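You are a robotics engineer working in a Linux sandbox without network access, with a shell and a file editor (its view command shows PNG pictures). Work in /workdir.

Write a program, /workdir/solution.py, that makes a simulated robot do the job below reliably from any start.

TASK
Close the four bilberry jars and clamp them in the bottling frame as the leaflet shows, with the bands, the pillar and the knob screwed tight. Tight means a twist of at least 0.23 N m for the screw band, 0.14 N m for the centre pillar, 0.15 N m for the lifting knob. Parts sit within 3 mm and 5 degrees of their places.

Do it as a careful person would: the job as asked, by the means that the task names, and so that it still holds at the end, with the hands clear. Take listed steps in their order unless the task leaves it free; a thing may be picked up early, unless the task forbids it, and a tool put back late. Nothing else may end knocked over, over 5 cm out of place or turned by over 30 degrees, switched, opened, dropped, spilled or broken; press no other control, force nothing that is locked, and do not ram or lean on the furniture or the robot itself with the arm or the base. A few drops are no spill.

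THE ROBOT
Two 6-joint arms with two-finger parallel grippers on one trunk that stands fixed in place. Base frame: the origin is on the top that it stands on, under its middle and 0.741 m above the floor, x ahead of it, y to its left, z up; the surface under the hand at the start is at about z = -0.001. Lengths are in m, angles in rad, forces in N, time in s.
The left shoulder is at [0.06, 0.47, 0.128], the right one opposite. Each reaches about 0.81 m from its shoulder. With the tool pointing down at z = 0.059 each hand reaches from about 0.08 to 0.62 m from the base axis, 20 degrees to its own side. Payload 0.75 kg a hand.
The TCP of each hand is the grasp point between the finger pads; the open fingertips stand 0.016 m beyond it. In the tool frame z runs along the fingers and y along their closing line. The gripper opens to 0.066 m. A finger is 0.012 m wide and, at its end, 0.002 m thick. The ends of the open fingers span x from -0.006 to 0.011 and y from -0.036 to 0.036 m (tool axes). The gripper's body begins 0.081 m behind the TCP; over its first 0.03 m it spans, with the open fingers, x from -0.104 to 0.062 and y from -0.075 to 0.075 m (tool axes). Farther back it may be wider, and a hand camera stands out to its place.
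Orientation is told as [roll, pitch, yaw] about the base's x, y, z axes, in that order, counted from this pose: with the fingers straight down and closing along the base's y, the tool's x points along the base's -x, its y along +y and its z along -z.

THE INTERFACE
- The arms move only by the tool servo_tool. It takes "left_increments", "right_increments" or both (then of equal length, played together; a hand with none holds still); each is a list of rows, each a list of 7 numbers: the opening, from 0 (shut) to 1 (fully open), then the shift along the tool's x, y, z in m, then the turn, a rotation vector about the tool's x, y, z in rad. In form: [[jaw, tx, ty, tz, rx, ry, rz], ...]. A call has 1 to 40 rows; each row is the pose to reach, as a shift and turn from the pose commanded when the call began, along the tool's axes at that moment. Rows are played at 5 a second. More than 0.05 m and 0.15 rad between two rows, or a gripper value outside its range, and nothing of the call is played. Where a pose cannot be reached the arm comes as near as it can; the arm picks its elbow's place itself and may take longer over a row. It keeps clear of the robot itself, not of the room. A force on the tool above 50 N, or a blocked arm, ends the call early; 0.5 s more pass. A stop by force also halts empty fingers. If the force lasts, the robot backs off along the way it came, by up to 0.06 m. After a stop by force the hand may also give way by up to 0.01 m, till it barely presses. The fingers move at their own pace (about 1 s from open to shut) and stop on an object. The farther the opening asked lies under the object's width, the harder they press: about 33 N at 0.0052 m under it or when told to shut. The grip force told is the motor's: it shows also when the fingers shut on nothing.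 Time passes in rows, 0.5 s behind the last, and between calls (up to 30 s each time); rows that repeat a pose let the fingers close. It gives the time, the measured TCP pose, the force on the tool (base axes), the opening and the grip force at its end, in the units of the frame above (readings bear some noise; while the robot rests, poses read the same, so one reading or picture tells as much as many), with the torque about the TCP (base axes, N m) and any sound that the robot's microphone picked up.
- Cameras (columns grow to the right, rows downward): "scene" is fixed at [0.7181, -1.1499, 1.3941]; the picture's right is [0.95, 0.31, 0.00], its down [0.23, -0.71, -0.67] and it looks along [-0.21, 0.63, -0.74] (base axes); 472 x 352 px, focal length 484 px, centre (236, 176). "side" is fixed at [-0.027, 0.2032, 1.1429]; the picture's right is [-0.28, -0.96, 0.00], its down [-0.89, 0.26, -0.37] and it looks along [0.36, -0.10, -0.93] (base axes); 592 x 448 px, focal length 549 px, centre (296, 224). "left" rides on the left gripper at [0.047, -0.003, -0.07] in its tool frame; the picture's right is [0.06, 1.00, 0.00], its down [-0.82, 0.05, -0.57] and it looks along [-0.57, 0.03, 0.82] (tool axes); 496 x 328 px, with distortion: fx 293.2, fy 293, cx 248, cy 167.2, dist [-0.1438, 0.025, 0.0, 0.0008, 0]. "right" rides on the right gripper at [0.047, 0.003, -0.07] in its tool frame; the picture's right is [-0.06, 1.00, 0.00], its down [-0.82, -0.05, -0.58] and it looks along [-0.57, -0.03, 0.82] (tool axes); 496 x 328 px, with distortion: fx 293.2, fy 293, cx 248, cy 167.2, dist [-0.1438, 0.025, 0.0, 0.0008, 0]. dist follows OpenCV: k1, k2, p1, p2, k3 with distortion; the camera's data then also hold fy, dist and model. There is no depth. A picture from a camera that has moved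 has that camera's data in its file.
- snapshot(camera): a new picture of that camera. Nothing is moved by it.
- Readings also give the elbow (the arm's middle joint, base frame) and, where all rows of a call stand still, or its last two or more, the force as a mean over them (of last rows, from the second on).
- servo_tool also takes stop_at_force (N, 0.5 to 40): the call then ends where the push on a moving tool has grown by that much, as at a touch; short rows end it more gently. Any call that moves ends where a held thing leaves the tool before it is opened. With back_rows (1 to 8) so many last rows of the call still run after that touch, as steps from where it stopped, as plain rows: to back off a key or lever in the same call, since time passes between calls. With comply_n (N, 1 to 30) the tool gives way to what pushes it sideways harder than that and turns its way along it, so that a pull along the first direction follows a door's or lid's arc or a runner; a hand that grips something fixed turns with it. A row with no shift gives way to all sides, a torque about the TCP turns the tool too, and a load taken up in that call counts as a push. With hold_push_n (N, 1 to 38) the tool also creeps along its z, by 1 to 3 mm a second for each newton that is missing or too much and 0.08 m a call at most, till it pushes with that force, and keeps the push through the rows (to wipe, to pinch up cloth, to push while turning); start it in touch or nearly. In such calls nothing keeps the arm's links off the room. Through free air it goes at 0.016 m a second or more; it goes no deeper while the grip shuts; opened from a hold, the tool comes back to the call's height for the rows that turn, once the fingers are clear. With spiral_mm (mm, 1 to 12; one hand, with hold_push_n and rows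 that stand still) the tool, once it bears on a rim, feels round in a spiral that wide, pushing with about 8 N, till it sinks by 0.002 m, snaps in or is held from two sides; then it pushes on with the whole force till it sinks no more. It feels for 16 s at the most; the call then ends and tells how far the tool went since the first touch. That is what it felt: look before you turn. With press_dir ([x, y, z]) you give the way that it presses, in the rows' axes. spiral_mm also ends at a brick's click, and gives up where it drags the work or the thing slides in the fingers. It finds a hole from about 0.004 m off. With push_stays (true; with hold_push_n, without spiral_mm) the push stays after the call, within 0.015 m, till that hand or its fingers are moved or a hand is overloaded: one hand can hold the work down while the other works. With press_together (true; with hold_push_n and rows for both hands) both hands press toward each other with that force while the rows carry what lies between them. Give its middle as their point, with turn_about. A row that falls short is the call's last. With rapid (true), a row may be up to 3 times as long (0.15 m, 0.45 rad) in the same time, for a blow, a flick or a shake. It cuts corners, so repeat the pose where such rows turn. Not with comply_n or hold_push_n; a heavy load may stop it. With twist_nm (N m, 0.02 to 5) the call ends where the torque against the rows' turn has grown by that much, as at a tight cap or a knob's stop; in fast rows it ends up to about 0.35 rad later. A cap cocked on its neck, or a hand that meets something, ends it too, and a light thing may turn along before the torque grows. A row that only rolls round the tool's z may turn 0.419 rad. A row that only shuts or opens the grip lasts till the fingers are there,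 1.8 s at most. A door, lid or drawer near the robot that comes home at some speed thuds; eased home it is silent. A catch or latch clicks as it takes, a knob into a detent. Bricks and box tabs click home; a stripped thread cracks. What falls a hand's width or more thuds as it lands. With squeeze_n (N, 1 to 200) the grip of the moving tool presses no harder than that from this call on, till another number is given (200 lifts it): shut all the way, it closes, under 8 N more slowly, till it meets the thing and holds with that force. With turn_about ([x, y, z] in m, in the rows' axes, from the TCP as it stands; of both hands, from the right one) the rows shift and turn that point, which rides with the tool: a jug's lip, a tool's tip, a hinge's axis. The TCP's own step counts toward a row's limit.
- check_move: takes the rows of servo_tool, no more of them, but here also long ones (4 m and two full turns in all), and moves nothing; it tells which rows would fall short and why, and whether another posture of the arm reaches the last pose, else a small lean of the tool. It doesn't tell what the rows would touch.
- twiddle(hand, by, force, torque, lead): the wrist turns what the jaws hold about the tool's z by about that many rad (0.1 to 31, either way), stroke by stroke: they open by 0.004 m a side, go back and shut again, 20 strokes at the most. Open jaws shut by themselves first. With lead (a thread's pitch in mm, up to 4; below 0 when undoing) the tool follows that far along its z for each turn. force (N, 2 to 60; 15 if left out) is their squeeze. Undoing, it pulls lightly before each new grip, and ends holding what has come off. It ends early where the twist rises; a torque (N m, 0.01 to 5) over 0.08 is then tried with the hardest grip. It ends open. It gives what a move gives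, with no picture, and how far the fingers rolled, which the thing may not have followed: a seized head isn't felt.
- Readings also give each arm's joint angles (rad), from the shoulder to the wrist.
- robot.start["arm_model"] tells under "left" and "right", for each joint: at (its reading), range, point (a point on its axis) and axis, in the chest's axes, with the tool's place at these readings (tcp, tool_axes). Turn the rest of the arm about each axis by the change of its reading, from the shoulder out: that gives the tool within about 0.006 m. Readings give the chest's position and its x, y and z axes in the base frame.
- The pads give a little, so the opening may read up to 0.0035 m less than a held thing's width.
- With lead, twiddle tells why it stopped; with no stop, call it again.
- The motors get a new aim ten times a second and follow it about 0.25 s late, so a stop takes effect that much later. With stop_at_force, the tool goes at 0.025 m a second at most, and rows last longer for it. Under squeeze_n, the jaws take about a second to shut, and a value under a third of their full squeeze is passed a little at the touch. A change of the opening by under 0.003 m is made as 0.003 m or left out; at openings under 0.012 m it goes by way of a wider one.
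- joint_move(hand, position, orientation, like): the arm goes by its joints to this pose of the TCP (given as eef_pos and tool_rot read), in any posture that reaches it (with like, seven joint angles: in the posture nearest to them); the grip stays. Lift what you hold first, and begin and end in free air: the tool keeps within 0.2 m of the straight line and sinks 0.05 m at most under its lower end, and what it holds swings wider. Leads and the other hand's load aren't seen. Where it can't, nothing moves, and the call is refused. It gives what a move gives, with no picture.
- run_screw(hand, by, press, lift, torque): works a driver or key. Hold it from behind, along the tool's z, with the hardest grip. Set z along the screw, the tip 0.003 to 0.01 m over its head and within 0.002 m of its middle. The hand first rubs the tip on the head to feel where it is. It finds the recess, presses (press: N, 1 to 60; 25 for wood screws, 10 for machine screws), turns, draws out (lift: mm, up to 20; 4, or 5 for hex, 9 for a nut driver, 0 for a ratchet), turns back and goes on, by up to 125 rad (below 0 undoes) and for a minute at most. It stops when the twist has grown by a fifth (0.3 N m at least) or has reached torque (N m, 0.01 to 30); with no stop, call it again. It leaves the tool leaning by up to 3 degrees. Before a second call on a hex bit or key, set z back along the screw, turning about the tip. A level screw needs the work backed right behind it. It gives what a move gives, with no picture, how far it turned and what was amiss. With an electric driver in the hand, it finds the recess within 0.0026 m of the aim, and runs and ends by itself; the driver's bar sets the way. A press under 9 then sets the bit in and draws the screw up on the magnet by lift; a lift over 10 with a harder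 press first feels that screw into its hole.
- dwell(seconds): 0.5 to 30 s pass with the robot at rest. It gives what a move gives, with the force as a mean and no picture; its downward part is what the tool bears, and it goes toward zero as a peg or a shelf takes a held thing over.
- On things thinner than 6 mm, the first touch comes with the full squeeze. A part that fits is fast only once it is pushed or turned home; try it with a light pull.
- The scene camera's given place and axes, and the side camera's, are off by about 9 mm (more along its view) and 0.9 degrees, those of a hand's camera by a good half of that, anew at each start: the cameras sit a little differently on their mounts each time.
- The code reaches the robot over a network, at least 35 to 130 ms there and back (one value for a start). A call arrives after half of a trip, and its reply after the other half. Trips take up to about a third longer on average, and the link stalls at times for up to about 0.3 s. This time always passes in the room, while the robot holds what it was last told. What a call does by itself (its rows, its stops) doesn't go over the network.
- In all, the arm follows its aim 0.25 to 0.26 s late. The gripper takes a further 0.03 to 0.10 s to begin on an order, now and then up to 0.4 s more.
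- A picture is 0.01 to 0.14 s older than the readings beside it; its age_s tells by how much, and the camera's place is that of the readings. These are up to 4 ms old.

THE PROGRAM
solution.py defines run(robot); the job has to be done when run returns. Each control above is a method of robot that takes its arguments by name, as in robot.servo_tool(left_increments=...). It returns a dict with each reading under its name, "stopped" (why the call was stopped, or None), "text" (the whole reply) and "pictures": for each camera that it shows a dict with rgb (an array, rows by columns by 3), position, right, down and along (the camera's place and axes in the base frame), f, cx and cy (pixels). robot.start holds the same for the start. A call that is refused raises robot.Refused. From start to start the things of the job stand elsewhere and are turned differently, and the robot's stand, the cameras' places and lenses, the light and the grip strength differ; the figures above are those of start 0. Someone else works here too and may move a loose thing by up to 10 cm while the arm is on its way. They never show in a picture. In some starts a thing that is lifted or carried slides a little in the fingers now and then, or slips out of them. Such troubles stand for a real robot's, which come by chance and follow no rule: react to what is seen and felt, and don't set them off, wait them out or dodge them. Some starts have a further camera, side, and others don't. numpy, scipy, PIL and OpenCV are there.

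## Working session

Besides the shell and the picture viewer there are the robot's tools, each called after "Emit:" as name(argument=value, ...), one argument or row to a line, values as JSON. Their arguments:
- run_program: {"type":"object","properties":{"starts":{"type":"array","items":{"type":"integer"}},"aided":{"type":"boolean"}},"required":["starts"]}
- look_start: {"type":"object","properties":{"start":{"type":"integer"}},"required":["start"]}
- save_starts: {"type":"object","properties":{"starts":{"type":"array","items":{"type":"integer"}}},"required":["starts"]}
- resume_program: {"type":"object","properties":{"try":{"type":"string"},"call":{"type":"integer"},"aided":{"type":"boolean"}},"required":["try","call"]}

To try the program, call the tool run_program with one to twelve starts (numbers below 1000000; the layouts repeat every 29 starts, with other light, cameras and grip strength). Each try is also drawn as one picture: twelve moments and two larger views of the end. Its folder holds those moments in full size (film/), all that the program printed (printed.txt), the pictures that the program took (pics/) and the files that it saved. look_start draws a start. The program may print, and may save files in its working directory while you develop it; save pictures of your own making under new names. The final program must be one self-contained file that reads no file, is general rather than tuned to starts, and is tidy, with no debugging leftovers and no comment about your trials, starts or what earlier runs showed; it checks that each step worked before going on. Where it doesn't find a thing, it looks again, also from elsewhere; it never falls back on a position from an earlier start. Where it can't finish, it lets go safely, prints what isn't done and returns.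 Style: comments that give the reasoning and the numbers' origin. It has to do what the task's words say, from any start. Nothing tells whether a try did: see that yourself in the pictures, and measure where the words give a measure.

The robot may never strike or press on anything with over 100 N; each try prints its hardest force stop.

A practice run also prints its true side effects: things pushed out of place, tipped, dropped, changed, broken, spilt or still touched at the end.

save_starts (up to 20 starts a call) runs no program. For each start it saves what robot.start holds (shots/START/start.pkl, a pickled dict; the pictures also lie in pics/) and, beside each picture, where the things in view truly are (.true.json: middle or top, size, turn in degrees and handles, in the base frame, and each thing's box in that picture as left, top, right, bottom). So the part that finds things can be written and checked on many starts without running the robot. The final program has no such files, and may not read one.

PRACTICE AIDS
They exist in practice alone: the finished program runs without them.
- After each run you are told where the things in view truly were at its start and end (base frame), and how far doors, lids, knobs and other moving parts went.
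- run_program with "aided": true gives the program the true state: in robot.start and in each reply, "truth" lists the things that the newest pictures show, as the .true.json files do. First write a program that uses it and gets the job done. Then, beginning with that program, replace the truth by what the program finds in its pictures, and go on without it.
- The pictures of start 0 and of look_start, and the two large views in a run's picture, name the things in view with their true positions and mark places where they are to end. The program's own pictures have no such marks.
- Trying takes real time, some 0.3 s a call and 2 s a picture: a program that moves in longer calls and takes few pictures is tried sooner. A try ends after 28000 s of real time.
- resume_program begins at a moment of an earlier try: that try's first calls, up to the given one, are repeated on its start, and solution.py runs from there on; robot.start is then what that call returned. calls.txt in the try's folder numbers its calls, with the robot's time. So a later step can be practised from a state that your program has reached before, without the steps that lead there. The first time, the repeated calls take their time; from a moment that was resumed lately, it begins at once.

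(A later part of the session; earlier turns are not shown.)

```bash
cd /workdir && cat src/a_geom.py src/b_arm.py
```

```text
"""Closes four bilberry jars and clamps them in the bottling frame.

The leaflet's order is kept: jars, sealing rings, glass discs, screw bands, centre pillar,
keeper plate, lifting knob.

The arms' readings are off by degrees and the fits are about a millimetre wide, so the hand
cameras do the measuring:
  1. Both hands look over the table. Those pictures find the parts and the free room, and
     they calibrate each arm (joint offsets, sag, camera mount) and the table's height.
  2. Each part is looked at again from close by before it is taken, then in the fingers
     together with the frame before it is set in, and once more after it is let go.
Lengths are in m, angles in rad, forces in N.
"""
import functools
import itertools
from collections import namedtuple

import cv2
import numpy as np
from scipy import ndimage
from scipy.optimize import linear_sum_assignment, lsq_linear
from scipy.spatial.transform import Rotation


class Trouble(Exception):
    """A step did not work; the message says which and how."""


class Stuck(Exception):
    """The job cannot go on; the message says why."""


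# ----------------------------------------------------------------------------------------
# Geometry and kinematics
# ----------------------------------------------------------------------------------------

UP = np.array([0.0, 0.0, 1.0])
DOWN = np.diag([-1.0, 1.0, -1.0])  # the tool's axes at roll = pitch = yaw = 0


def rotation(vector):
    return Rotation.from_rotvec(np.reshape(vector, (-1, 3))).as_matrix().reshape(np.shape(vector) + (3,))


def rotation_vector(matrix):
    return Rotation.from_matrix(matrix).as_rotvec()


def about_z(angle):
    return (np.multiply.outer(np.cos(angle), [[1, 0, 0], [0, 1, 0], [0, 0, 0]]) + np.diag(UP)
            + np.multiply.outer(np.sin(angle), [[0, -1, 0], [1, 0, 0], [0, 0, 0]]))


def about_y(angle):
    return np.roll(about_z(angle), (-1, -1), (-2, -1))


def wrap(angle, period=2 * np.pi):
    return (angle + period / 2) % period - period / 2


def norm(vectors):
    return np.sqrt(np.einsum("...i,...i", vectors, vectors))


def unit(vectors):
    return vectors / np.maximum(norm(vectors), 1e-12)[..., None]


def bearing(vector):
    return np.arctan2(vector[..., 1], vector[..., 0])


def carried(offset):
    """Turns a shift and turn about one point into the same motion about a point `offset` away."""
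    matrix = np.eye(6)
    matrix[:3, 3:] = np.cross(np.eye(3), offset).T
    return matrix


def tool_axes(yaw, lean=0.0):
    """Fingers down, closing line level; with lean > 0 they point ahead, along the yaw."""
    return about_z(yaw) @ about_y(-lean) @ DOWN


def yaw_of(axes):
    return np.arctan2(-axes[..., 0, 1], axes[..., 1, 1])


def tilt_of(axes):
    """How far a tool's or a part's z is from plumb."""
    return np.arccos(np.minimum(abs(axes[..., 2, 2]), 1))


def lean_of(axes):
    return -np.arcsin(axes[..., 2, 0])


def ahead_of(axes):
    """The level direction in which a hand's camera looks."""
    return about_z(yaw_of(axes))[..., 0]


class Links:
    """One arm's kinematics, in angles of its own that are alike for both arms: waist,
    shoulder (0 upright), elbow (0 straight), forearm roll, wrist pitch, wrist roll."""

    REAL = [0, 1, 3, 4, 5, 6]  # the third of the seven readings belongs to no joint

    def __init__(self, model, chest):
        points = np.array(model["point"])[self.REAL] + chest
        self.shoulder, elbow, wrist = points[1], points[2], points[4]
        upper, fore = elbow - self.shoulder, wrist - elbow
        hand = np.array(model["tcp"]) + chest - wrist
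        self.lengths = norm(np.array([upper, fore, hand]))
        axes = np.array(model["axis"])[self.REAL]
        self.signs = np.sign([axes[0, 2], 1, 1, axes[3] @ fore, 1, axes[5] @ hand])
        # The upper arm is cranked: it is not upright when the shoulder reads zero.
        crank = np.arctan2(upper @ np.cross(axes[1], UP), upper[2]) - model["at"][1]
        self.zero = np.array([0, crank, -crank, 0, 0, 0])
        self.low, self.high = np.sort([self.angles(end) for end in np.transpose(model["range"])], 0)

    def angles(self, readings):
        return np.array(readings)[self.REAL] * self.signs + self.zero

    def chain(self, angles):
        """The elbow, the wrist, the TCP, the tool's axes and the six joints' axes."""
        a = np.moveaxis(np.asarray(angles), -1, 0)
        waist = about_z(a[0])
        fore = waist @ about_y(a[1] + a[2])
        rolled = fore @ about_z(a[3])
        tool = rolled @ about_y(a[4]) @ about_z(a[5])
        elbow = self.shoulder + self.lengths[0] * (waist @ about_y(a[1]))[..., 2]
        wrist = elbow + self.lengths[1] * fore[..., 2]
        tcp = wrist + self.lengths[2] * tool[..., 2]
        axes = [waist[..., 2], waist[..., 1], waist[..., 1], fore[..., 2], rolled[..., 1], tool[..., 2]]
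        return elbow, wrist, tcp, tool, np.stack(axes, -2)

    def pose(self, angles):
        return self.chain(angles)[2:4]

    def jacobian(self, angles):
        """Shift of the TCP and turn of the tool (rows) for each joint (columns)."""
        elbow, wrist, tcp, _, axes = self.chain(angles)
        pivots = np.array([self.shoulder, self.shoulder, elbow, wrist, wrist, wrist])
        return np.vstack([np.cross(axes, tcp - pivots).T, axes.T])

    def levers(self, angles):
        """Gravity's lever at each joint, the weight taken to sit in the gripper's body."""
        elbow, wrist, tcp, _, axes = self.chain(angles)
        pivots = np.array([self.shoulder, self.shoulder, elbow, wrist, wrist, wrist])
        return -np.cross(axes, (wrist + tcp) / 2 - pivots)[:, 2]

    def solve(self, tcp, axes):
        """The elbow-up angles for poses; out of reach, the elbow comes out straight."""
        upper, fore, hand = self.lengths
        wrist = tcp - hand * axes[..., 2] - self.shoulder
        waist = bearing(wrist)
        elbow = np.arccos(np.clip((norm(wrist) ** 2 - upper**2 - fore**2) / (2 * upper * fore), -1, 1))
        shoulder = np.arctan2(norm(wrist[..., :2]), wrist[..., 2]) - np.arctan2(
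            fore * np.sin(elbow), upper + fore * np.cos(elbow))
        rest = np.swapaxes(about_z(waist) @ about_y(shoulder + elbow), -1, -2) @ axes
        return np.stack([waist, shoulder, elbow, np.arctan2(rest[..., 1, 2], rest[..., 0, 2]),
                         np.arccos(np.clip(rest[..., 2, 2], -1, 1)),
                         np.arctan2(rest[..., 2, 1], -rest[..., 2, 0])], -1)


# ----------------------------------------------------------------------------------------
# Moving an arm
# ----------------------------------------------------------------------------------------

OPEN = 0.066  # the gripper's full opening
TIP = 0.016  # the fingertips stand this far beyond the TCP
SHOULDER, ROLL = np.eye(6)[[1, 5]]
STIFFNESS = 250  # of the shoulder, in N m for each rad


def gap_to_trunk(points):
    """The trunk is a tube, 5 cm thick, that leans back by 17 degrees from 9 cm over the origin."""
    return norm(np.cross(points - 0.09 * UP, about_y(-0.3)[:, 2])) - 0.025


class Lag:
    """How far a joint's command has to lie beyond the angle at which it is to rest.

    Gravity pulls each joint below its command and friction holds it back against the way it
    last went; at the stretched shoulder the two ways lie 0.045 rad (25 mm) apart. The first
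    guesses below are this kind of arm's; a Kalman filter for each joint rescales them from
    every free move and keeps a drifting rest, which also takes up a load's weight.
    """

    SAG = np.array([0, -0.057, -0.016, 0, 0, 0])  # rad per m of gravity's lever
    PLAY = np.array([0.003, 0.009, 0.008, 0.003, 0.006, 0.003])  # half of friction's band
    PLAY_PER_LEVER = np.array([0, 0.026, 0, 0, 0, 0])
    SCATTER = 0.004  # of the place where a joint comes to rest

    def __init__(self):
        self.state = np.tile([0.0, 1.0, 1.0], (6, 1))  # rest, factor of SAG, factor of PLAY
        self.spread = np.tile(np.diag([0.002**2, 0.3**2, 0.4**2]), (6, 1, 1))

    def terms(self, levers, way):
        play = self.PLAY + self.PLAY_PER_LEVER * abs(levers)
        return np.stack([np.ones(6), self.SAG * levers, way * play], 1)

    def expected(self, levers, way):
        return (self.terms(levers, way) * self.state).sum(1)

    def loosen(self, by):
        self.spread[:, 0, 0] += np.square(by)

    def learn(self, levers, way, lag, moved):
        self.loosen((self.SAG != 0) * min(0.0005 + 0.01 * abs(moved).max(), 0.002) + 0.0002)
        terms = self.terms(levers, way)
        for j in np.flatnonzero((abs(way) > 0.99) & (moved * way > 0.002)):
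            pull = self.spread[j] @ terms[j]
            gain = pull / (terms[j] @ pull + self.SCATTER**2)
            self.state[j] += gain * np.clip(lag[j] - terms[j] @ self.state[j], -0.015, 0.015)
            self.spread[j] -= np.outer(gain, pull)


class Arm:
    """One arm. Poses given to it and read from it are true ones, as far as calibrated."""

    def __init__(self, robot, name):
        self.robot, self.name = robot, name
        self.links = Links(robot.start["arm_model"][name], np.array(robot.start["chest position"]))
        self.side = np.sign(self.links.shoulder[1])
        # The joints' offsets (6), the foot's shift and turn (6), the camera's shift and turn (6).
        self.errors = np.zeros(18)
        self.lag, self.way = Lag(), np.zeros(6)
        self.opening, self.squeeze = OPEN, None
        self.grip = self.held = None  # how it holds a part, and that part in the tool frame
        self.table_tint = None  # as its camera shows it
        self.read(robot.start)
        self.command = self.read_pose
        self.command_known = False
        picture = robot.start["pictures"][name]
        tcp, axes = self.read_pose
        camera = np.column_stack([picture[axis] for axis in ("right", "down", "along")])
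        self.told_mount = axes.T @ (picture["position"] - tcp), rotation(rotation_vector(axes.T @ camera))

    def read(self, reply):
        def value(key):
            return np.array(reply[f"{self.name}_{key}"])

        self.read_pose = value("eef_pos"), Rotation.from_euler("xyz", value("tool_rot")).as_matrix() @ DOWN
        self.angles = self.links.angles(value("joint angles"))
        self.force, self.moment = value("wrist_force"), value("moment")
        self.width, self.pinch = float(value("gripper_width")), float(value("grasp_force"))

    def true_pose(self, angles, read_pose):
        """The pose reading is finer than the angles, so it is corrected, not replaced."""
        (ideal, real), (ideal_axes, real_axes) = self.links.pose([angles, angles + self.errors[:6]])
        shoulder, tilt = self.links.shoulder, rotation(self.errors[9:12])
        return (shoulder + self.errors[6:9] + tilt @ (read_pose[0] + real - ideal - shoulder),
                tilt @ real_axes @ ideal_axes.T @ read_pose[1])

    @property
    def tcp(self):
        return self.true_pose(self.angles, self.read_pose)[0]

    @property
    def axes(self):
        return self.true_pose(self.angles, self.read_pose)[1]

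    @property
    def tool(self):
        return Thing(None, self.tcp, self.axes)

    def mount(self):
        """The camera's place and axes in the tool frame."""
        return self.told_mount[0] + self.errors[12:15], rotation(self.errors[15:]) @ self.told_mount[1]

    def bearing_to(self, point):
        return bearing(point[:2] - self.links.shoulder[:2])

    def angles_for(self, tcp, axes):
        """The readings at which the tool truly has this pose."""
        shoulder, tilt = self.links.shoulder, rotation(self.errors[9:12])
        return self.links.solve(shoulder + (tcp - shoulder - self.errors[6:9]) @ tilt, tilt.T @ axes) - self.errors[:6]

    def reaches(self, tcp, axes):
        """Whether poses lie inside the joints' ranges, with elbow and wrist not quite straight and
        the axes of forearm and hand 5 cm from the trunk."""
        angles = self.angles_for(tcp, axes)
        inside = ((angles > self.links.low + 0.05) & (angles < self.links.high - 0.05)).all(-1)
        elbow, wrist = self.links.chain(angles)[:2]
        clear = gap_to_trunk(np.array([*np.linspace(elbow, wrist, 6), (wrist + tcp) / 2])).min(0) > 0.05
        return inside & clear & (angles[..., 2] + min(self.errors[2], 0) > 0.15) & (angles[..., 4] > 0.3)

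    def within_reach(self, tcp, axes, elbow=0.3):
        """The place drawn toward the shoulder, as far as it takes to keep the elbow this bent."""
        upper, fore, hand = self.links.lengths
        wrist = tcp - hand * axes[..., 2] - self.links.shoulder - self.errors[6:9]
        most = np.sqrt(upper**2 + fore**2 + 2 * upper * fore * np.cos(elbow) - wrist[..., 2] ** 2)
        return tcp - unit(wrist * [1, 1, 0]) * np.maximum(norm(wrist[..., :2]) - most, 0)[..., None]

    def polar_pose(self, inward, radius, height, lean=0.0, turn=0.0):
        """A pose told from the shoulder; its angles count toward the other arm."""
        angle = -self.side * inward
        place = self.links.shoulder * [1, 1, 0] + [radius * np.cos(angle), radius * np.sin(angle), height]
        return place, tool_axes(angle - self.side * turn, lean)

    def play(self, poses, turn=0.145, **options):
        """Commands raw poses, in rows as short as the robot asks. Returns why it stopped early, or None."""
        poses = [pose for pair in itertools.pairwise([self.command, *poses]) for pose in between(*pair, 0.048, turn)]
        if self.squeeze:
            options["squeeze_n"] = self.squeeze
        for first in range(0, len(poses), 40):
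            part = poses[first:first + 40]
            place, axes = self.command
            rows = [[float(np.clip(self.opening / OPEN, 0, 1)), *(axes.T @ (p - place)).tolist(),
                     *rotation_vector(axes.T @ a).tolist()] for p, a in part]
            reply = self.robot.servo_tool(**{f"{self.name}_increments": rows}, **options)
            self.read(reply)
            stopped = reply["stopped"] or ("out of reach" if "out of reach" in reply["text"] else None)
            if stopped:
                # After a stop the robot commands about the pose that it has reached.
                self.command, self.command_known = self.read_pose, False
                return stopped
            self.command = part[-1]
        return None

    def follow(self, path, free=True, extra=0.0, **options):
        """Goes through joint readings, each commanded ahead by its lag and by `extra`."""
        begin = before = self.angles
        poses, command = [], self.links.solve(*self.command)
        for angles in path:
            self.way = np.clip(self.way + (angles - before) / 0.001, -1, 1)
            before, last = angles, command
            command = angles + self.lag.expected(self.links.levers(angles), self.way) + extra
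            command[2] = max(command[2], 0.08)  # a straight elbow could flip over
            # A nearly straight elbow makes the torque of a brisk move read as a large force.
            pace = [0.08, 0.15 * np.sin(np.clip(min(command[2], last[2]), 0.2, 1.5))]
            steps = np.linspace(last, command, int((abs(command - last)[1:3] / pace).max()) + 2)
            poses += [self.links.pose(step) for step in steps[1:]]
        stopped = self.play(poses + poses[-1:], **options)
        if free and not stopped:
            self.lag.learn(self.links.levers(self.angles), self.way, command - self.angles, self.angles - begin)
        return stopped

    def nudge(self, changes, **options):
        """Moves the joints by small changes. Whatever lag or push they have now is kept."""
        lag = self.links.solve(*self.command) - self.angles
        return self.follow(self.angles + changes, False, lag - self.lag.expected(self.links.levers(self.angles), self.way),
                           **options)

    def motion_at(self, point):
        """How each joint shifts a point of the tool (given in the tool frame) and turns it."""
        return carried(self.axes @ point) @ self.links.jacobian(self.angles + self.errors[:6])

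    def creep(self, point, aim, axes, tilt=0.05):
        """A short, exact move, which brings a point of the tool to `aim`.

        If it can be helped, no joint with much friction turns back, for that would miss by a
        millimetre or two; the wrist makes up for it, and may `tilt` the tool that much.
        """
        weights = np.array([1, 1, 0.5] + [MM / tilt] * 3)
        miss = np.concatenate([aim - self.tool.at(point), rotation_vector(axes @ self.axes.T)])
        sticky, free = np.array([0, 1, 1, 0, 1, 0]) * self.way, np.array([1e-6, 1, 1, 1, 1, 1])
        onward = lsq_linear(weights[:, None] * self.motion_at(point), weights * miss,
                            (-free * (sticky <= 0), free * (sticky >= 0)), "bvls", 1e-14)
        change = onward.x if norm(onward.fun) < MM else np.linalg.solve(self.motion_at(point), miss)
        rows = int(norm(miss[:3]) / 0.004) + 1
        return self.nudge(np.arange(1, rows + 1)[:, None] / rows * change)

    @property
    def burden(self):
        """The torque with which the shoulder presses the tool down, beyond its friction of 1.3 N m.
        The readings are the joints' torques, told as a force and a moment at the wrist."""
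        wrist, axes = self.links.chain(self.angles)[1::3]
        return max(-axes[1] @ (np.cross(wrist - self.links.shoulder, self.force) + self.moment) - 1.3, 0)

    def poise(self, changes=np.zeros((1, 6)), sinking=False):
        """Commands small changes of the joints, counted from the middle of friction's band, where
        a joint neither pushes nor creeps. A `sinking` shoulder's count from the band's lower end,
        and it goes on pressing with up to 1 N m."""
        levers, way, command = self.links.levers(self.angles), SHOULDER * sinking, self.links.solve(*self.command)
        rest = np.where((self.way != 0) | changes.any(0), self.angles + self.lag.expected(levers, 0), command)
        rest[1] = (command + self.lag.expected(levers, way) - self.lag.expected(levers, self.way))[1]
        rest[1] -= max(self.burden - sinking, 0) / STIFFNESS
        self.way = way
        return self.play([self.links.pose(rest + change) for change in [*changes, changes[-1]]])

    def sway(self, point, offsets, sinking=False):
        """Moves a point of the tool through level offsets from where it is, by the wrist alone.
        Returns by how much the wrist's joints fell short."""
        wrist = offsets * [1, 1, 0] @ np.linalg.inv(self.motion_at(point)[[0, 1, 5], 3:]).T
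        expected = self.angles[3:] + wrist[-1]
        self.poise(np.pad(wrist, [(0, 0), (3, 0)]), sinking)
        return expected - self.angles[3:]

    def stir(self, point, aim, radius, rows, sinking=False):
        """Lets a point of the tool spiral in on `aim`, which shakes the wrist free of its friction."""
        spiral = np.linspace(radius, 0, rows)[:, None] * about_z(np.arange(rows) * 0.6 * np.pi)[..., 0]
        return self.sway(point, aim - self.tool.at(point) + spiral, sinking)

    def centre(self, point, aim, within=0.0005):
        """Brings a point of the tool to where `lower` will take it on to `aim`.

        The joints stick and slip in steps of some 1.5 mm, but a spiral from twice that ends
        within about 0.5 mm; a worse one is done again.
        """
        for attempt in range(8):
            here, descent = self.tool.at(point), self.motion_at(point)[:3, 1]
            start = aim + descent * (here - aim)[2] / descent[2]
            log('    centre', (here - start)[:2] * 1e3)
            if norm(start - here) < within * (1 + attempt / 8):
                break
            self.lag.state[3:, 0] += 0.3 * self.stir(point, start, 0.0028, 8)

    def lower(self, point, height, beyond=0.0):
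        """Lowers a point of the tool to a height and gently `beyond` it, or till it bears on something.

        The shoulder alone moves. The other joints rest in their friction, so the way is exact.
        """
        lever = -self.motion_at(point)[2, 1]
        for _ in range(12):
            above = self.tool.at(point)[2] - height
            if above + beyond < 0.0012 or self.burden > 2 * lever:
                break
            step = np.clip(above, min(beyond, 0.0025), 0.009)
            self.poise(np.linspace(0, step / lever, int(step / 0.003) + 2)[:, None] * SHOULDER, True)
            log('    lower', step * 1e3, (self.tool.at(point)[2] - height) * 1e3, self.burden / lever)

    @property
    def twist(self):
        """The torque with which the wrist screws in, its own friction included."""
        return -self.moment @ self.read_pose[1][:, 2]

    def roll(self, by, step, lead=0.0, **options):
        """Rolls the wrist by `step` a row; the shoulder follows a thread down by `lead` a turn."""
        way = ROLL - SHOULDER * lead / (2 * np.pi) / self.links.jacobian(self.angles)[2, 1]
        command, angles = self.links.solve(*self.command), np.linspace(0, by, int(abs(by) / step) + 2)
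        return self.play([self.links.pose(command + angle * way) for angle in [*angles[1:], by]], 0.41, **options)

    def go(self, poses, **options):
        return self.follow([self.angles_for(*pose) for pose in poses], **options)

    def line(self, tcp, axes, step=0.02, **options):
        """Goes straight to a pose, by `step` in each fifth of a second."""
        return self.go(between((self.tcp, self.axes), (tcp, axes), step, 0.13), **options)

    def arc(self, start, end):
        """The way between two poses round the shoulder, on which no joint passes its end."""
        places, axes = (np.array(pair) for pair in zip(start, end))
        angles, offsets = self.angles_for(places, axes), places - self.links.shoulder
        polar = np.column_stack([bearing(offsets), norm(offsets[:, :2]), offsets[:, 2]])
        yaws = angles[:, 0] - angles[:, 5]
        tilts = about_z(-yaws) @ axes
        tilting = rotation_vector(tilts[1] @ tilts[0].T)
        length = norm((polar[1] - polar[0]) * [polar[:, 1].max(), 1, 1])
        count = int(max(length / 0.035, (abs(yaws[1] - yaws[0]) + norm(tilting)) / 0.13)) + 1
        poses = []
        for share in np.arange(1, count + 1) / count:
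            angle, radius, height = polar[0] + share * (polar[1] - polar[0])
            place = self.links.shoulder + [radius * np.cos(angle), radius * np.sin(angle), height]
            poses.append((place, about_z(yaws[0] + share * (yaws[1] - yaws[0])) @ rotation(share * tilting) @ tilts[0]))
        return poses

    def fix_command(self):
        """Rows count from the commanded pose, which no reading tells; a joint move sets it."""
        place, axes = self.links.pose(self.angles + self.lag.expected(self.links.levers(self.angles), 0))
        try:
            reply = self.robot.joint_move(hand=self.name, position=place.tolist(),
                                          orientation=Rotation.from_matrix(axes @ DOWN).as_euler("xyz").tolist())
        except self.robot.Refused:
            self.lag.loosen(0.005)
            return
        self.read(reply)
        self.way, self.command_known = np.zeros(6), not reply["stopped"]
        self.command = (place, axes) if self.command_known else self.read_pose

    def set_fingers(self, opening, squeeze=None):
        self.opening, self.squeeze = opening, squeeze or self.squeeze
        self.play([self.command] * 2)


def between(start, end, step, turn):
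    """Evenly spaced poses after `start` up to `end`, no farther apart than step and turn."""
    shift, turning = end[0] - start[0], rotation_vector(start[1].T @ end[1])
    count = int(max(norm(shift) / step, norm(turning) / turn)) + 1
    return [(start[0] + s * shift, start[1] @ rotation(s * turning)) for s in np.arange(1, count + 1) / count]
```

```bash
cd /workdir && cat src/c_shapes.py src/d_view.py src/e_calib.py
```

```text
# ----------------------------------------------------------------------------------------
# The parts' shapes
# ----------------------------------------------------------------------------------------

MM = 0.001
NEAR, FAR, WHOLE = 1, -1, 0  # the half of a rim that shows as an edge, seen from the camera


def circle(radius, count=40):
    """Points of an outline (mm) and their outward normals."""
    normals = about_z(np.arange(count) * 2 * np.pi / count)[:, :2, 0]
    return radius * normals, normals


def flats(half, length, count, sides=4, middle=(0, 0)):
    """The same for the straight stretches of a regular polygon."""
    turns = about_z(np.arange(sides) * 2 * np.pi / sides)[:, None, :2]
    points = half * turns[..., 0] + np.linspace(-0.5, 0.5, count)[:, None] * length * turns[..., 1]
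    return points.reshape(-1, 2) + middle, np.repeat(turns[:, 0, :, 0], count, 0)


def rounded_square(half, corner):
    points, normals = circle(corner)
    return points + (half - corner) * np.sign(normals.round(6)), normals


class Shape:
    """A kind of part, told in mm from the middle of its top face.

    `rims` are (outline, depth under the top, visible half); `walls` are (outline, from depth,
    to depth) and give the two upright edges of the silhouette. As an obstacle it is a prism
    of this `width` and `height` with rounded corners; its upper end lies `above` the top.
    """

    def __init__(self, name, width, height, rims=(), walls=(), sides=0, corner=None, above=0):
        self.name, self.rims, self.walls, self.sides = name, rims, walls, sides
        self.width, self.height, self.above = width * MM, height * MM, above * MM
        self.corner = corner * MM if corner else self.width / 2

    def edges(self, eye):
        """Points on the edges that show from `eye`, and the edges' directions there."""
        points, tangents = [], []
        for (outline, normals), depth, half in self.rims:
            facing = (unit(eye[:2] / MM - outline) * normals).sum(1)
            shown = (facing * half > 0.1) | (half == WHOLE)
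            points.append(np.column_stack([outline, np.full(len(outline), -depth)])[shown])
            tangents.append(np.cross(UP, np.pad(normals, [(0, 0), (0, 1)]))[shown])
        for (outline, _), upper, lower in self.walls:
            if norm(eye[:2] / MM) > 1.3 * norm(outline).max():
                aside = wrap(bearing(eye[:2] / MM - outline) - bearing(eye))
                for corner in outline[[aside.argmin(), aside.argmax()]]:
                    depths = np.arange(upper + 2, lower - 1, 4)
                    points.append(np.column_stack([np.tile(corner, (len(depths), 1)), -depths]))
                    tangents.append(np.tile(UP, (len(depths), 1)))
        return np.vstack(points) * MM, np.vstack(tangents)


# The sizes are read off close pictures of the parts.
POCKETS = [(x, y) for x in (-56, 56) for y in (-56, 56)]
FRAME = Shape("bottling frame", 200, 32, sides=4, corner=2,
              rims=[(flats(100, 190, 32), 0, WHOLE), (flats(100, 170, 8), 28, NEAR)]
              + [(flats(26.6, 46, 8, middle=pocket), 0.3, WHOLE) for pocket in POCKETS])
JAR = Shape("jar", 52, 81, sides=4, corner=11.5,
            rims=[(circle(16.8), 0.5, WHOLE), (circle(22.3), 4, FAR), (circle(16.6), 11.7, FAR),
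                  (circle(24.3), 16.4, NEAR), (flats(26, 26, 8), 79, NEAR), (flats(22.8, 30, 8), 76.3, NEAR),
                  (flats(25.8, 28, 6), 26, FAR)],
            walls=[(rounded_square(26, 11.5), 28, 76), (rounded_square(22.7, 6.5), 28, 76)])
MOUTH = Shape("jar", 52, 81, rims=JAR.rims[:4])
RING = Shape("sealing ring", 47, 4,
             rims=[(circle(23.25), 0, FAR), (circle(23.15), 3.4, NEAR), (circle(19.35), 0.2, WHOLE)])
DISC = Shape("glass disc", 46, 12, rims=[(circle(22.8), 0.4, FAR), (circle(22.65), 5.3, NEAR)])
BAND = Shape("screw band", 53, 20, rims=[(circle(25.4), 0.2, FAR), (circle(17.55), 0, WHOLE)],
             walls=[(circle(25.75), 0, 20)])
PILLAR = Shape("centre pillar", 22, 62, sides=6, above=33,
               rims=[(flats(11.1, 8, 4, 6), 0, WHOLE), (flats(11.1, 8, 4, 6), 62, NEAR), (circle(3.3, 12), -33, FAR)],
               walls=[(flats(11.1, 12.8, 2, 6), 0, 62), (circle(3.5), -30, -2)])
PLATE = Shape("keeper plate", 176, 22, above=-18,
              rims=[(circle(13.8), 0.3, WHOLE), (circle(4.1, 16), 0, WHOLE), (circle(87.7, 80), 19, WHOLE)])
KNOB = Shape("lifting knob", 38, 25,
             rims=[(circle(18.8), 0.7, FAR), (circle(18.5), 15.4, NEAR), (circle(17.8), 0, NEAR)],
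             walls=[(circle(19), 1, 16)])
SPOT = Shape("seat", 1, 1)  # the middle of a pocket or of the frame, level with the frame's top
RACK = Shape("ring rack", 96, 12)  # the stretch of the rack's board round one peg
ARM_BASE = [Shape("base plate", 212, 20, corner=2), Shape("waist", 186, 165)]
TRUNK_FOOT = Shape("trunk's foot", 106, 80)


class Thing:
    """A part with its pose: the middle of its top face, and its axes."""

    def __init__(self, shape, top, axes=np.eye(3)):
        self.shape, self.top, self.axes = shape, np.array(top, float), axes

    def moved(self, twist):
        return Thing(self.shape, self.top + twist[:3], rotation(twist[3:]) @ self.axes)

    def at(self, points):
        return self.top + np.asarray(points) @ self.axes.T

    @property
    def foot(self):
        return self.at([0, 0, -self.shape.height])

    @property
    def askew(self):
        """Whether it leans by more than a fit errs (3 degrees)."""
        return tilt_of(self.axes) > 0.052

    def inside(self, other):
        """Another thing as told from this one."""
        return Thing(other.shape, (other.top - self.top) @ self.axes, self.axes.T @ other.axes)

    def outside(self, other):
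        """The reverse of `inside`."""
        return Thing(other.shape, self.at(other.top), self.axes @ other.axes)

    def become(self, other):
        self.top, self.axes = other.top, other.axes

    def gap(self, points):
        """How far points lie beside it, seen from above."""
        straight = self.shape.width / 2 - self.shape.corner
        x, y = np.moveaxis(abs((points - self.top)[..., :2] @ self.axes[:2, :2]) - straight, -1, 0)
        return np.hypot(np.maximum(x, 0), np.maximum(y, 0)) + np.minimum(np.maximum(x, y), 0) - self.shape.corner

    def hides(self, points, eye, margin=MM):
        """Whether the lines of sight to these points pass through it."""
        sight, offset = eye - points, (self.top - points)[..., :2]
        heights = self.top[2] + np.array([-self.shape.height, self.shape.above])
        first, last = (np.clip((z - points[..., 2]) / sight[..., 2], 0, 1) for z in heights)
        nearest = np.clip((offset * sight[..., :2]).sum(-1) / (norm(sight[..., :2]) ** 2 + 1e-9), first, last)
        return (last > first) & (self.gap(points + nearest[..., None] * sight) < margin)


# ----------------------------------------------------------------------------------------
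# Measuring in a picture
# ----------------------------------------------------------------------------------------

# The corners of a finger's outline as its camera sees it: tool axes, y from the pad outward.
FINGER = np.array([[15, 15.4, -15], [9, 0.3, 16.8], [-1, -0.1, 15.9], [-18.1, 4.75, -30]]) * MM
EDGE_NOISE = 0.3  # pixels


def sample(image, pixels):
    """The image at fractional pixels, which come as an array of rows."""
    return cv2.remap(image, np.ascontiguousarray(pixels, np.float32), None, cv2.INTER_LINEAR,
                     borderMode=cv2.BORDER_REPLICATE)


class Fingers:
    """The two fingers as a shape that can be looked for, to tell where the camera sits."""

    def __init__(self, width):
        self.outlines = np.array([(FINGER + [0, width / 2, 0]) * [1, side, 1] for side in (1, -1)])

    def edges(self, _eye):
        sides = np.diff(self.outlines, axis=1)[:, :, None]
        points = self.outlines[:, :-1, None] + np.linspace(0.12, 0.88, 12)[:, None] * sides
        return points.reshape(-1, 3), unit(np.broadcast_to(sides, points.shape).reshape(-1, 3))


class View:
    """A picture of a hand camera, with what its arm read at that moment."""

    def __init__(self, arm, picture):
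        self.arm, self.angles, self.read_pose, self.width = arm, arm.angles, arm.read_pose, arm.width
        # The lens data count from a pixel's corner, arrays from its middle.
        self.lens = np.array([[picture["f"], 0, picture["cx"] - 0.5],
                              [0, picture.get("fy", picture["f"]), picture["cy"] - 0.5], [0, 0, 1]])
        self.distortion = np.array(picture.get("dist", np.zeros(5)), float)
        self.image = cv2.GaussianBlur(np.asarray(picture["rgb"], np.float32), (0, 0), 0.7)
        slopes = [cv2.Sobel(self.image, cv2.CV_32F, *order, scale=1 / 8) for order in ((1, 0), (0, 1))]
        squares = (slopes[0] + 1j * slopes[1]) ** 2
        power = abs(squares).sum(2)
        # Twice the angle of each edge's normal, as a vector whose length is 1 on the crest of a
        # clear edge and falls to 0 beside it and in the grain, which the median power measures.
        doubled = squares.sum(2) / (cv2.dilate(power, np.ones((3, 3))) + 6 * np.median(power))
        self.grooves = np.dstack([doubled.real, doubled.imag]).astype(np.float32)
        self.wobble = np.zeros(6)  # what the calibration leaves of this one pose's error
        self.update()

    def colours(self):
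        return Colours(self, self.arm.table_tint)

    def update(self):
        tcp, tool = self.arm.true_pose(self.angles, self.read_pose)
        self.tcp, self.tool = tcp + self.wobble[:3], rotation(self.wobble[3:]) @ tool
        shift, turn = self.arm.mount()
        self.eye, self.axes = self.tcp + self.tool @ shift, self.tool @ turn

    def project(self, points):
        local = (points - self.eye) @ self.axes
        x, y = np.moveaxis(np.clip(local[..., :2] / np.maximum(local[..., 2:], 1e-3), -1.6, 1.6), -1, 0)
        k1, k2, p1, p2, k3 = self.distortion
        r2 = x * x + y * y
        radial = 1 + r2 * (k1 + r2 * (k2 + r2 * k3)) + 2 * (p1 * y + p2 * x)
        return np.stack([x * radial + p2 * r2, y * radial + p1 * r2], -1) * np.diag(self.lens)[:2] + self.lens[:2, 2]

    def rays(self, pixels):
        """Lines of sight in the camera's axes."""
        flat = cv2.undistortPointsIter(pixels.reshape(-1, 1, 2), self.lens, self.distortion, None, None,
                                       (cv2.TERM_CRITERIA_COUNT, 20, 0))
        return unit(np.column_stack([flat[:, 0], np.ones(len(flat))]))

    def covers(self, points):
        pixels = self.project(points)
        return ((pixels > 3) & (pixels < np.array(self.image.shape[1::-1]) - 4)).all(-1)

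    def shows(self, points, others=()):
        """Whether points lie in the picture, and neither behind a finger nor behind `others`."""
        shown = self.covers(points)
        local, eye = (points - self.tcp) @ self.tool, self.arm.mount()[0]
        sight = unit(local - eye)
        for side, outline in zip((1, -1), Fingers(self.width).outlines - eye):
            outward = side * unit(np.cross(outline[:-1], outline[1:]))
            shown &= (sight @ outward.T > 0.012).any(-1) | (side * local[..., 1] < self.width / 2 - MM)
        for other in others:
            shown &= ~other.hides(points, self.eye)
        return shown

    def normals(self, points, tangents):
        """The pixels of edge points, and the edges' normals in the picture."""
        pixels = self.project(points)
        return pixels, unit(self.project(points + 1e-4 * tangents) - pixels)[..., ::-1] * [1, -1]

    def edges_near(self, pixels, normals, window):
        """For each point the best edge on its normal within `window` pixels, and its clearness."""
        steps = np.arange(-window - 1, window + 1.1, 0.5)
        line, along = pixels[:, None] + steps[:, None] * normals[:, None], normals[:, None, ::-1] * [1, -1]
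        colours = np.mean([sample(self.image, line + k * along) for k in (-1.2, 0, 1.2)], 0)
        slope = norm(colours[:, 2:] - colours[:, :-2])
        before, here, after = slope[:, :-2], slope[:, 1:-1], slope[:, 2:]
        clear = np.maximum(agreement(sample(self.grooves, line[:, 2:-2]), normals[:, None]), 0)
        clear *= (here >= before) & (here > after)
        pick = np.arange(len(line)), (clear * here**0.3 * np.exp(-(steps[2:-2] / window) ** 2)).argmax(1)
        summit = 0.25 * (before - after)[pick] / np.minimum((before - 2 * here + after)[pick], -1e-6)
        return pixels + (steps[2:-2][pick[1]] + np.clip(summit, -0.5, 0.5))[:, None] * normals, clear[pick]


def agreement(grooves, normals):
    """1 on a clear edge with this normal, -1 on one across it, 0 on a plain."""
    x, y = np.moveaxis(normals, -1, 0)
    return grooves[..., 0] * (x * x - y * y) + grooves[..., 1] * 2 * x * y


class Sighting:
    """A shape fitted to the edges of one picture.

    `spread` tells how far the guess may be off: shifts and turns, along `axes`. The result is
    `thing`; `seen` is the share of its edges in view, `support` the share of those found.
    """

    def __init__(self, view, guess, spread, others=(), axes=np.eye(3)):
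        self.view, self.guess, self.others = view, guess, others
        self.freedom = np.kron(np.eye(2), axes) * spread
        self.thing, self.support = guess, 0.0
        self.trace(guess)
        if len(self.points) > 15:
            self.settle(self.search())

    def trace(self, thing):
        points, tangents = thing.shape.edges((self.view.eye - thing.top) @ thing.axes)
        own = isinstance(thing.shape, Fingers)
        shown = self.view.covers(thing.at(points)) if own else self.view.shows(thing.at(points), self.others)
        self.points, self.tangents, self.seen = points[shown], tangents[shown], shown.mean()

    def search(self):
        """Breeds poses: the best of a random lot have offspring ever nearer to them."""
        view, guess, random = self.view, self.guess, np.random.default_rng(0)
        reach = norm(self.freedom[:3]).max() * view.lens[0, 0] / norm(guess.top - view.eye)
        lot = random.normal(size=(1200, 6))
        lot[0] = 0
        for step in (0.45, 0.25, 0.12, 0.06, 0.02, 0):
            grooves = cv2.GaussianBlur(view.grooves, (0, 0), np.clip(reach * step / 4, 0.5, 4))
            twists, every = lot @ self.freedom.T, 1 + len(self.points) // 90
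            turns = np.swapaxes(rotation(twists[:, 3:]) @ guess.axes, 1, 2)
            pixels, normals = view.normals(guess.top + twists[:, None, :3] + self.points[::every] @ turns,
                                           self.tangents[::every] @ turns)
            match = agreement(sample(grooves, pixels), normals).mean(1)
            best = lot[np.argsort(-match * np.exp(-0.01 * (lot**2).sum(1)))[:20]]
            lot = np.vstack([best, np.repeat(best, 20, 0) + step * random.normal(size=(400, 6))])
            # Round edges outvote the faint ones that tell a jar's turn, so that is tried anew.
            lot[20::3, 5] = random.normal(size=134)
        return best[0]

    def settle(self, state):
        """Least squares on the nearest edges, with ever less patience for strays."""
        for window in (4, 3, 2, 1.5, 1.5):
            self.thing = self.guess.moved(self.freedom @ state)
            self.trace(self.thing)
            if len(self.points) < 8:
                return
            pixels, normals = self.view.normals(self.thing.at(self.points), self.tangents @ self.thing.axes.T)
            found, self.clear = self.view.edges_near(pixels, normals, window)
            # Each edge is kept as the plane through it and the camera.
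            self.planes = unit(np.cross(self.view.rays(found), self.view.rays(found + normals[:, ::-1] * [1, -1])))
            for _ in range(3):
                misses, slopes, weights = self.equations(self.thing, window / 4)
                slopes = slopes @ self.freedom
                state = state - np.linalg.solve((slopes.T * weights) @ slopes + np.eye(6),
                                                (slopes.T * weights) @ misses + state)
                self.thing = self.guess.moved(self.freedom @ state)
        self.support = np.mean((abs(misses) < 0.9) & (self.clear > 0.25))

    def equations(self, thing, patience):
        """How far each edge is missed (pixels), how that changes as the thing moves, and weights."""
        offsets, planes = self.points @ thing.axes.T, self.planes @ self.view.axes.T
        sight = thing.top + offsets - self.view.eye
        planes = planes * (self.view.lens[0, 0] / norm(sight))[:, None]
        misses = (planes * sight).sum(1)
        # Neighbouring points err alike, so four of them count as one.
        weights = self.clear / (1 + (misses / patience) ** 2) / (4 * EDGE_NOISE**2)
        return misses, np.hstack([planes, np.cross(offsets, planes)]), weights


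# ----------------------------------------------------------------------------------------
# Calibrating the arms
# ----------------------------------------------------------------------------------------


class Calibration:
    """Adjusts the arms' errors, the table's height and the places of things that were seen
    from several poses, until all sightings agree (a bundle adjustment)."""

    # How large each unknown is expected to be. The tool is told to be off by 2 to 6 degrees
    # in all, a hand camera by about 5 mm and half a degree, the table by up to 1 cm.
    ARM = np.array([0.02, 0.01, 0.01, 0.05, 0.035, 0.035] + [0.004] * 3 + [0.008] * 3 + [0.007] * 6)
    WOBBLE = np.array([0.0003] * 3 + [0.001] * 3)
    TABLE = 0.01

    def __init__(self, arms):
        self.arms, self.table = arms, 0.0
        self.evidence = []  # pairs of a sighting and the thing that it shows; None for fingers

    def add_fingers(self, view):
        sighting = Sighting(view, Thing(Fingers(view.width), view.tcp, view.tool), self.ARM[12:])
        if sighting.support > 0.6:
            self.evidence.append((sighting, None))

    def solve(self, patiences=(30, 10, 3, 1, 1)):
        views = list(dict.fromkeys(sighting.view for sighting, _ in self.evidence))
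        things = list(dict.fromkeys(thing for _, thing in self.evidence if thing))
        sizes = [[self.TABLE]] + [self.ARM] * len(self.arms) + [self.WOBBLE] * len(views)
        sizes += [[0.05, 0.05, 0, 0, 0, 0.1 * bool(thing.shape.sides)] for thing in things]
        scale = np.concatenate(sizes)
        slots = dict(zip([self, *self.arms, *views, *things],
                         np.split(np.arange(len(scale)), np.cumsum([len(size) for size in sizes]))))
        for patience in patiences:
            state = np.concatenate([[self.table], *(arm.errors for arm in self.arms),
                                    *(view.wobble for view in views), np.zeros(6 * len(things))]) / (scale + 1e-12)
            stiffness = np.ones(len(scale))
            for view in views:  # a view that fits badly may stray, and so pulls little
                stiffness[slots[view]] = 1 / (1 + (state[slots[view]] ** 2).sum() / (30 * patience))
            matrix, pull = np.diag(stiffness), stiffness * state
            for sighting, thing in self.evidence:
                used, motions = self.motions(sighting.view, thing, slots)
                shown = thing or Thing(None, sighting.view.tcp, sighting.view.tool)
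                misses, slopes, weights = sighting.equations(shown, patience)
                slopes = slopes @ motions * scale[used]
                matrix[np.ix_(used, used)] += (slopes.T * weights) @ slopes
                pull[used] += (slopes.T * weights) @ misses
            step = -np.linalg.solve(matrix, pull) * scale
            self.table += step[0]
            for arm in self.arms:
                arm.errors = arm.errors + step[slots[arm]]
            for view in views:
                view.wobble = view.wobble + step[slots[view]]
                view.update()
            for thing in things:
                moved = thing.moved(step[slots[thing]])
                thing.top, thing.axes = moved.top + step[0] * UP, moved.axes

    def motions(self, view, thing, slots):
        """The unknowns that bear on a sighting, and how each moves the thing against the camera."""
        top = thing.top if thing else view.tcp
        mount = -carried(top - view.eye) @ np.kron(np.eye(2), view.tool)
        if not thing:
            return slots[view.arm][12:], mount
        tool, foot = -carried(top - view.tcp), -carried(top - view.arm.links.shoulder)
        joints = tool @ view.arm.links.jacobian(view.angles)
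        return (np.concatenate([slots[self], slots[view.arm], slots[view], slots[thing]]),
                np.hstack([np.eye(6)[:, 2:3], joints, foot, mount, tool, np.eye(6)]))
```

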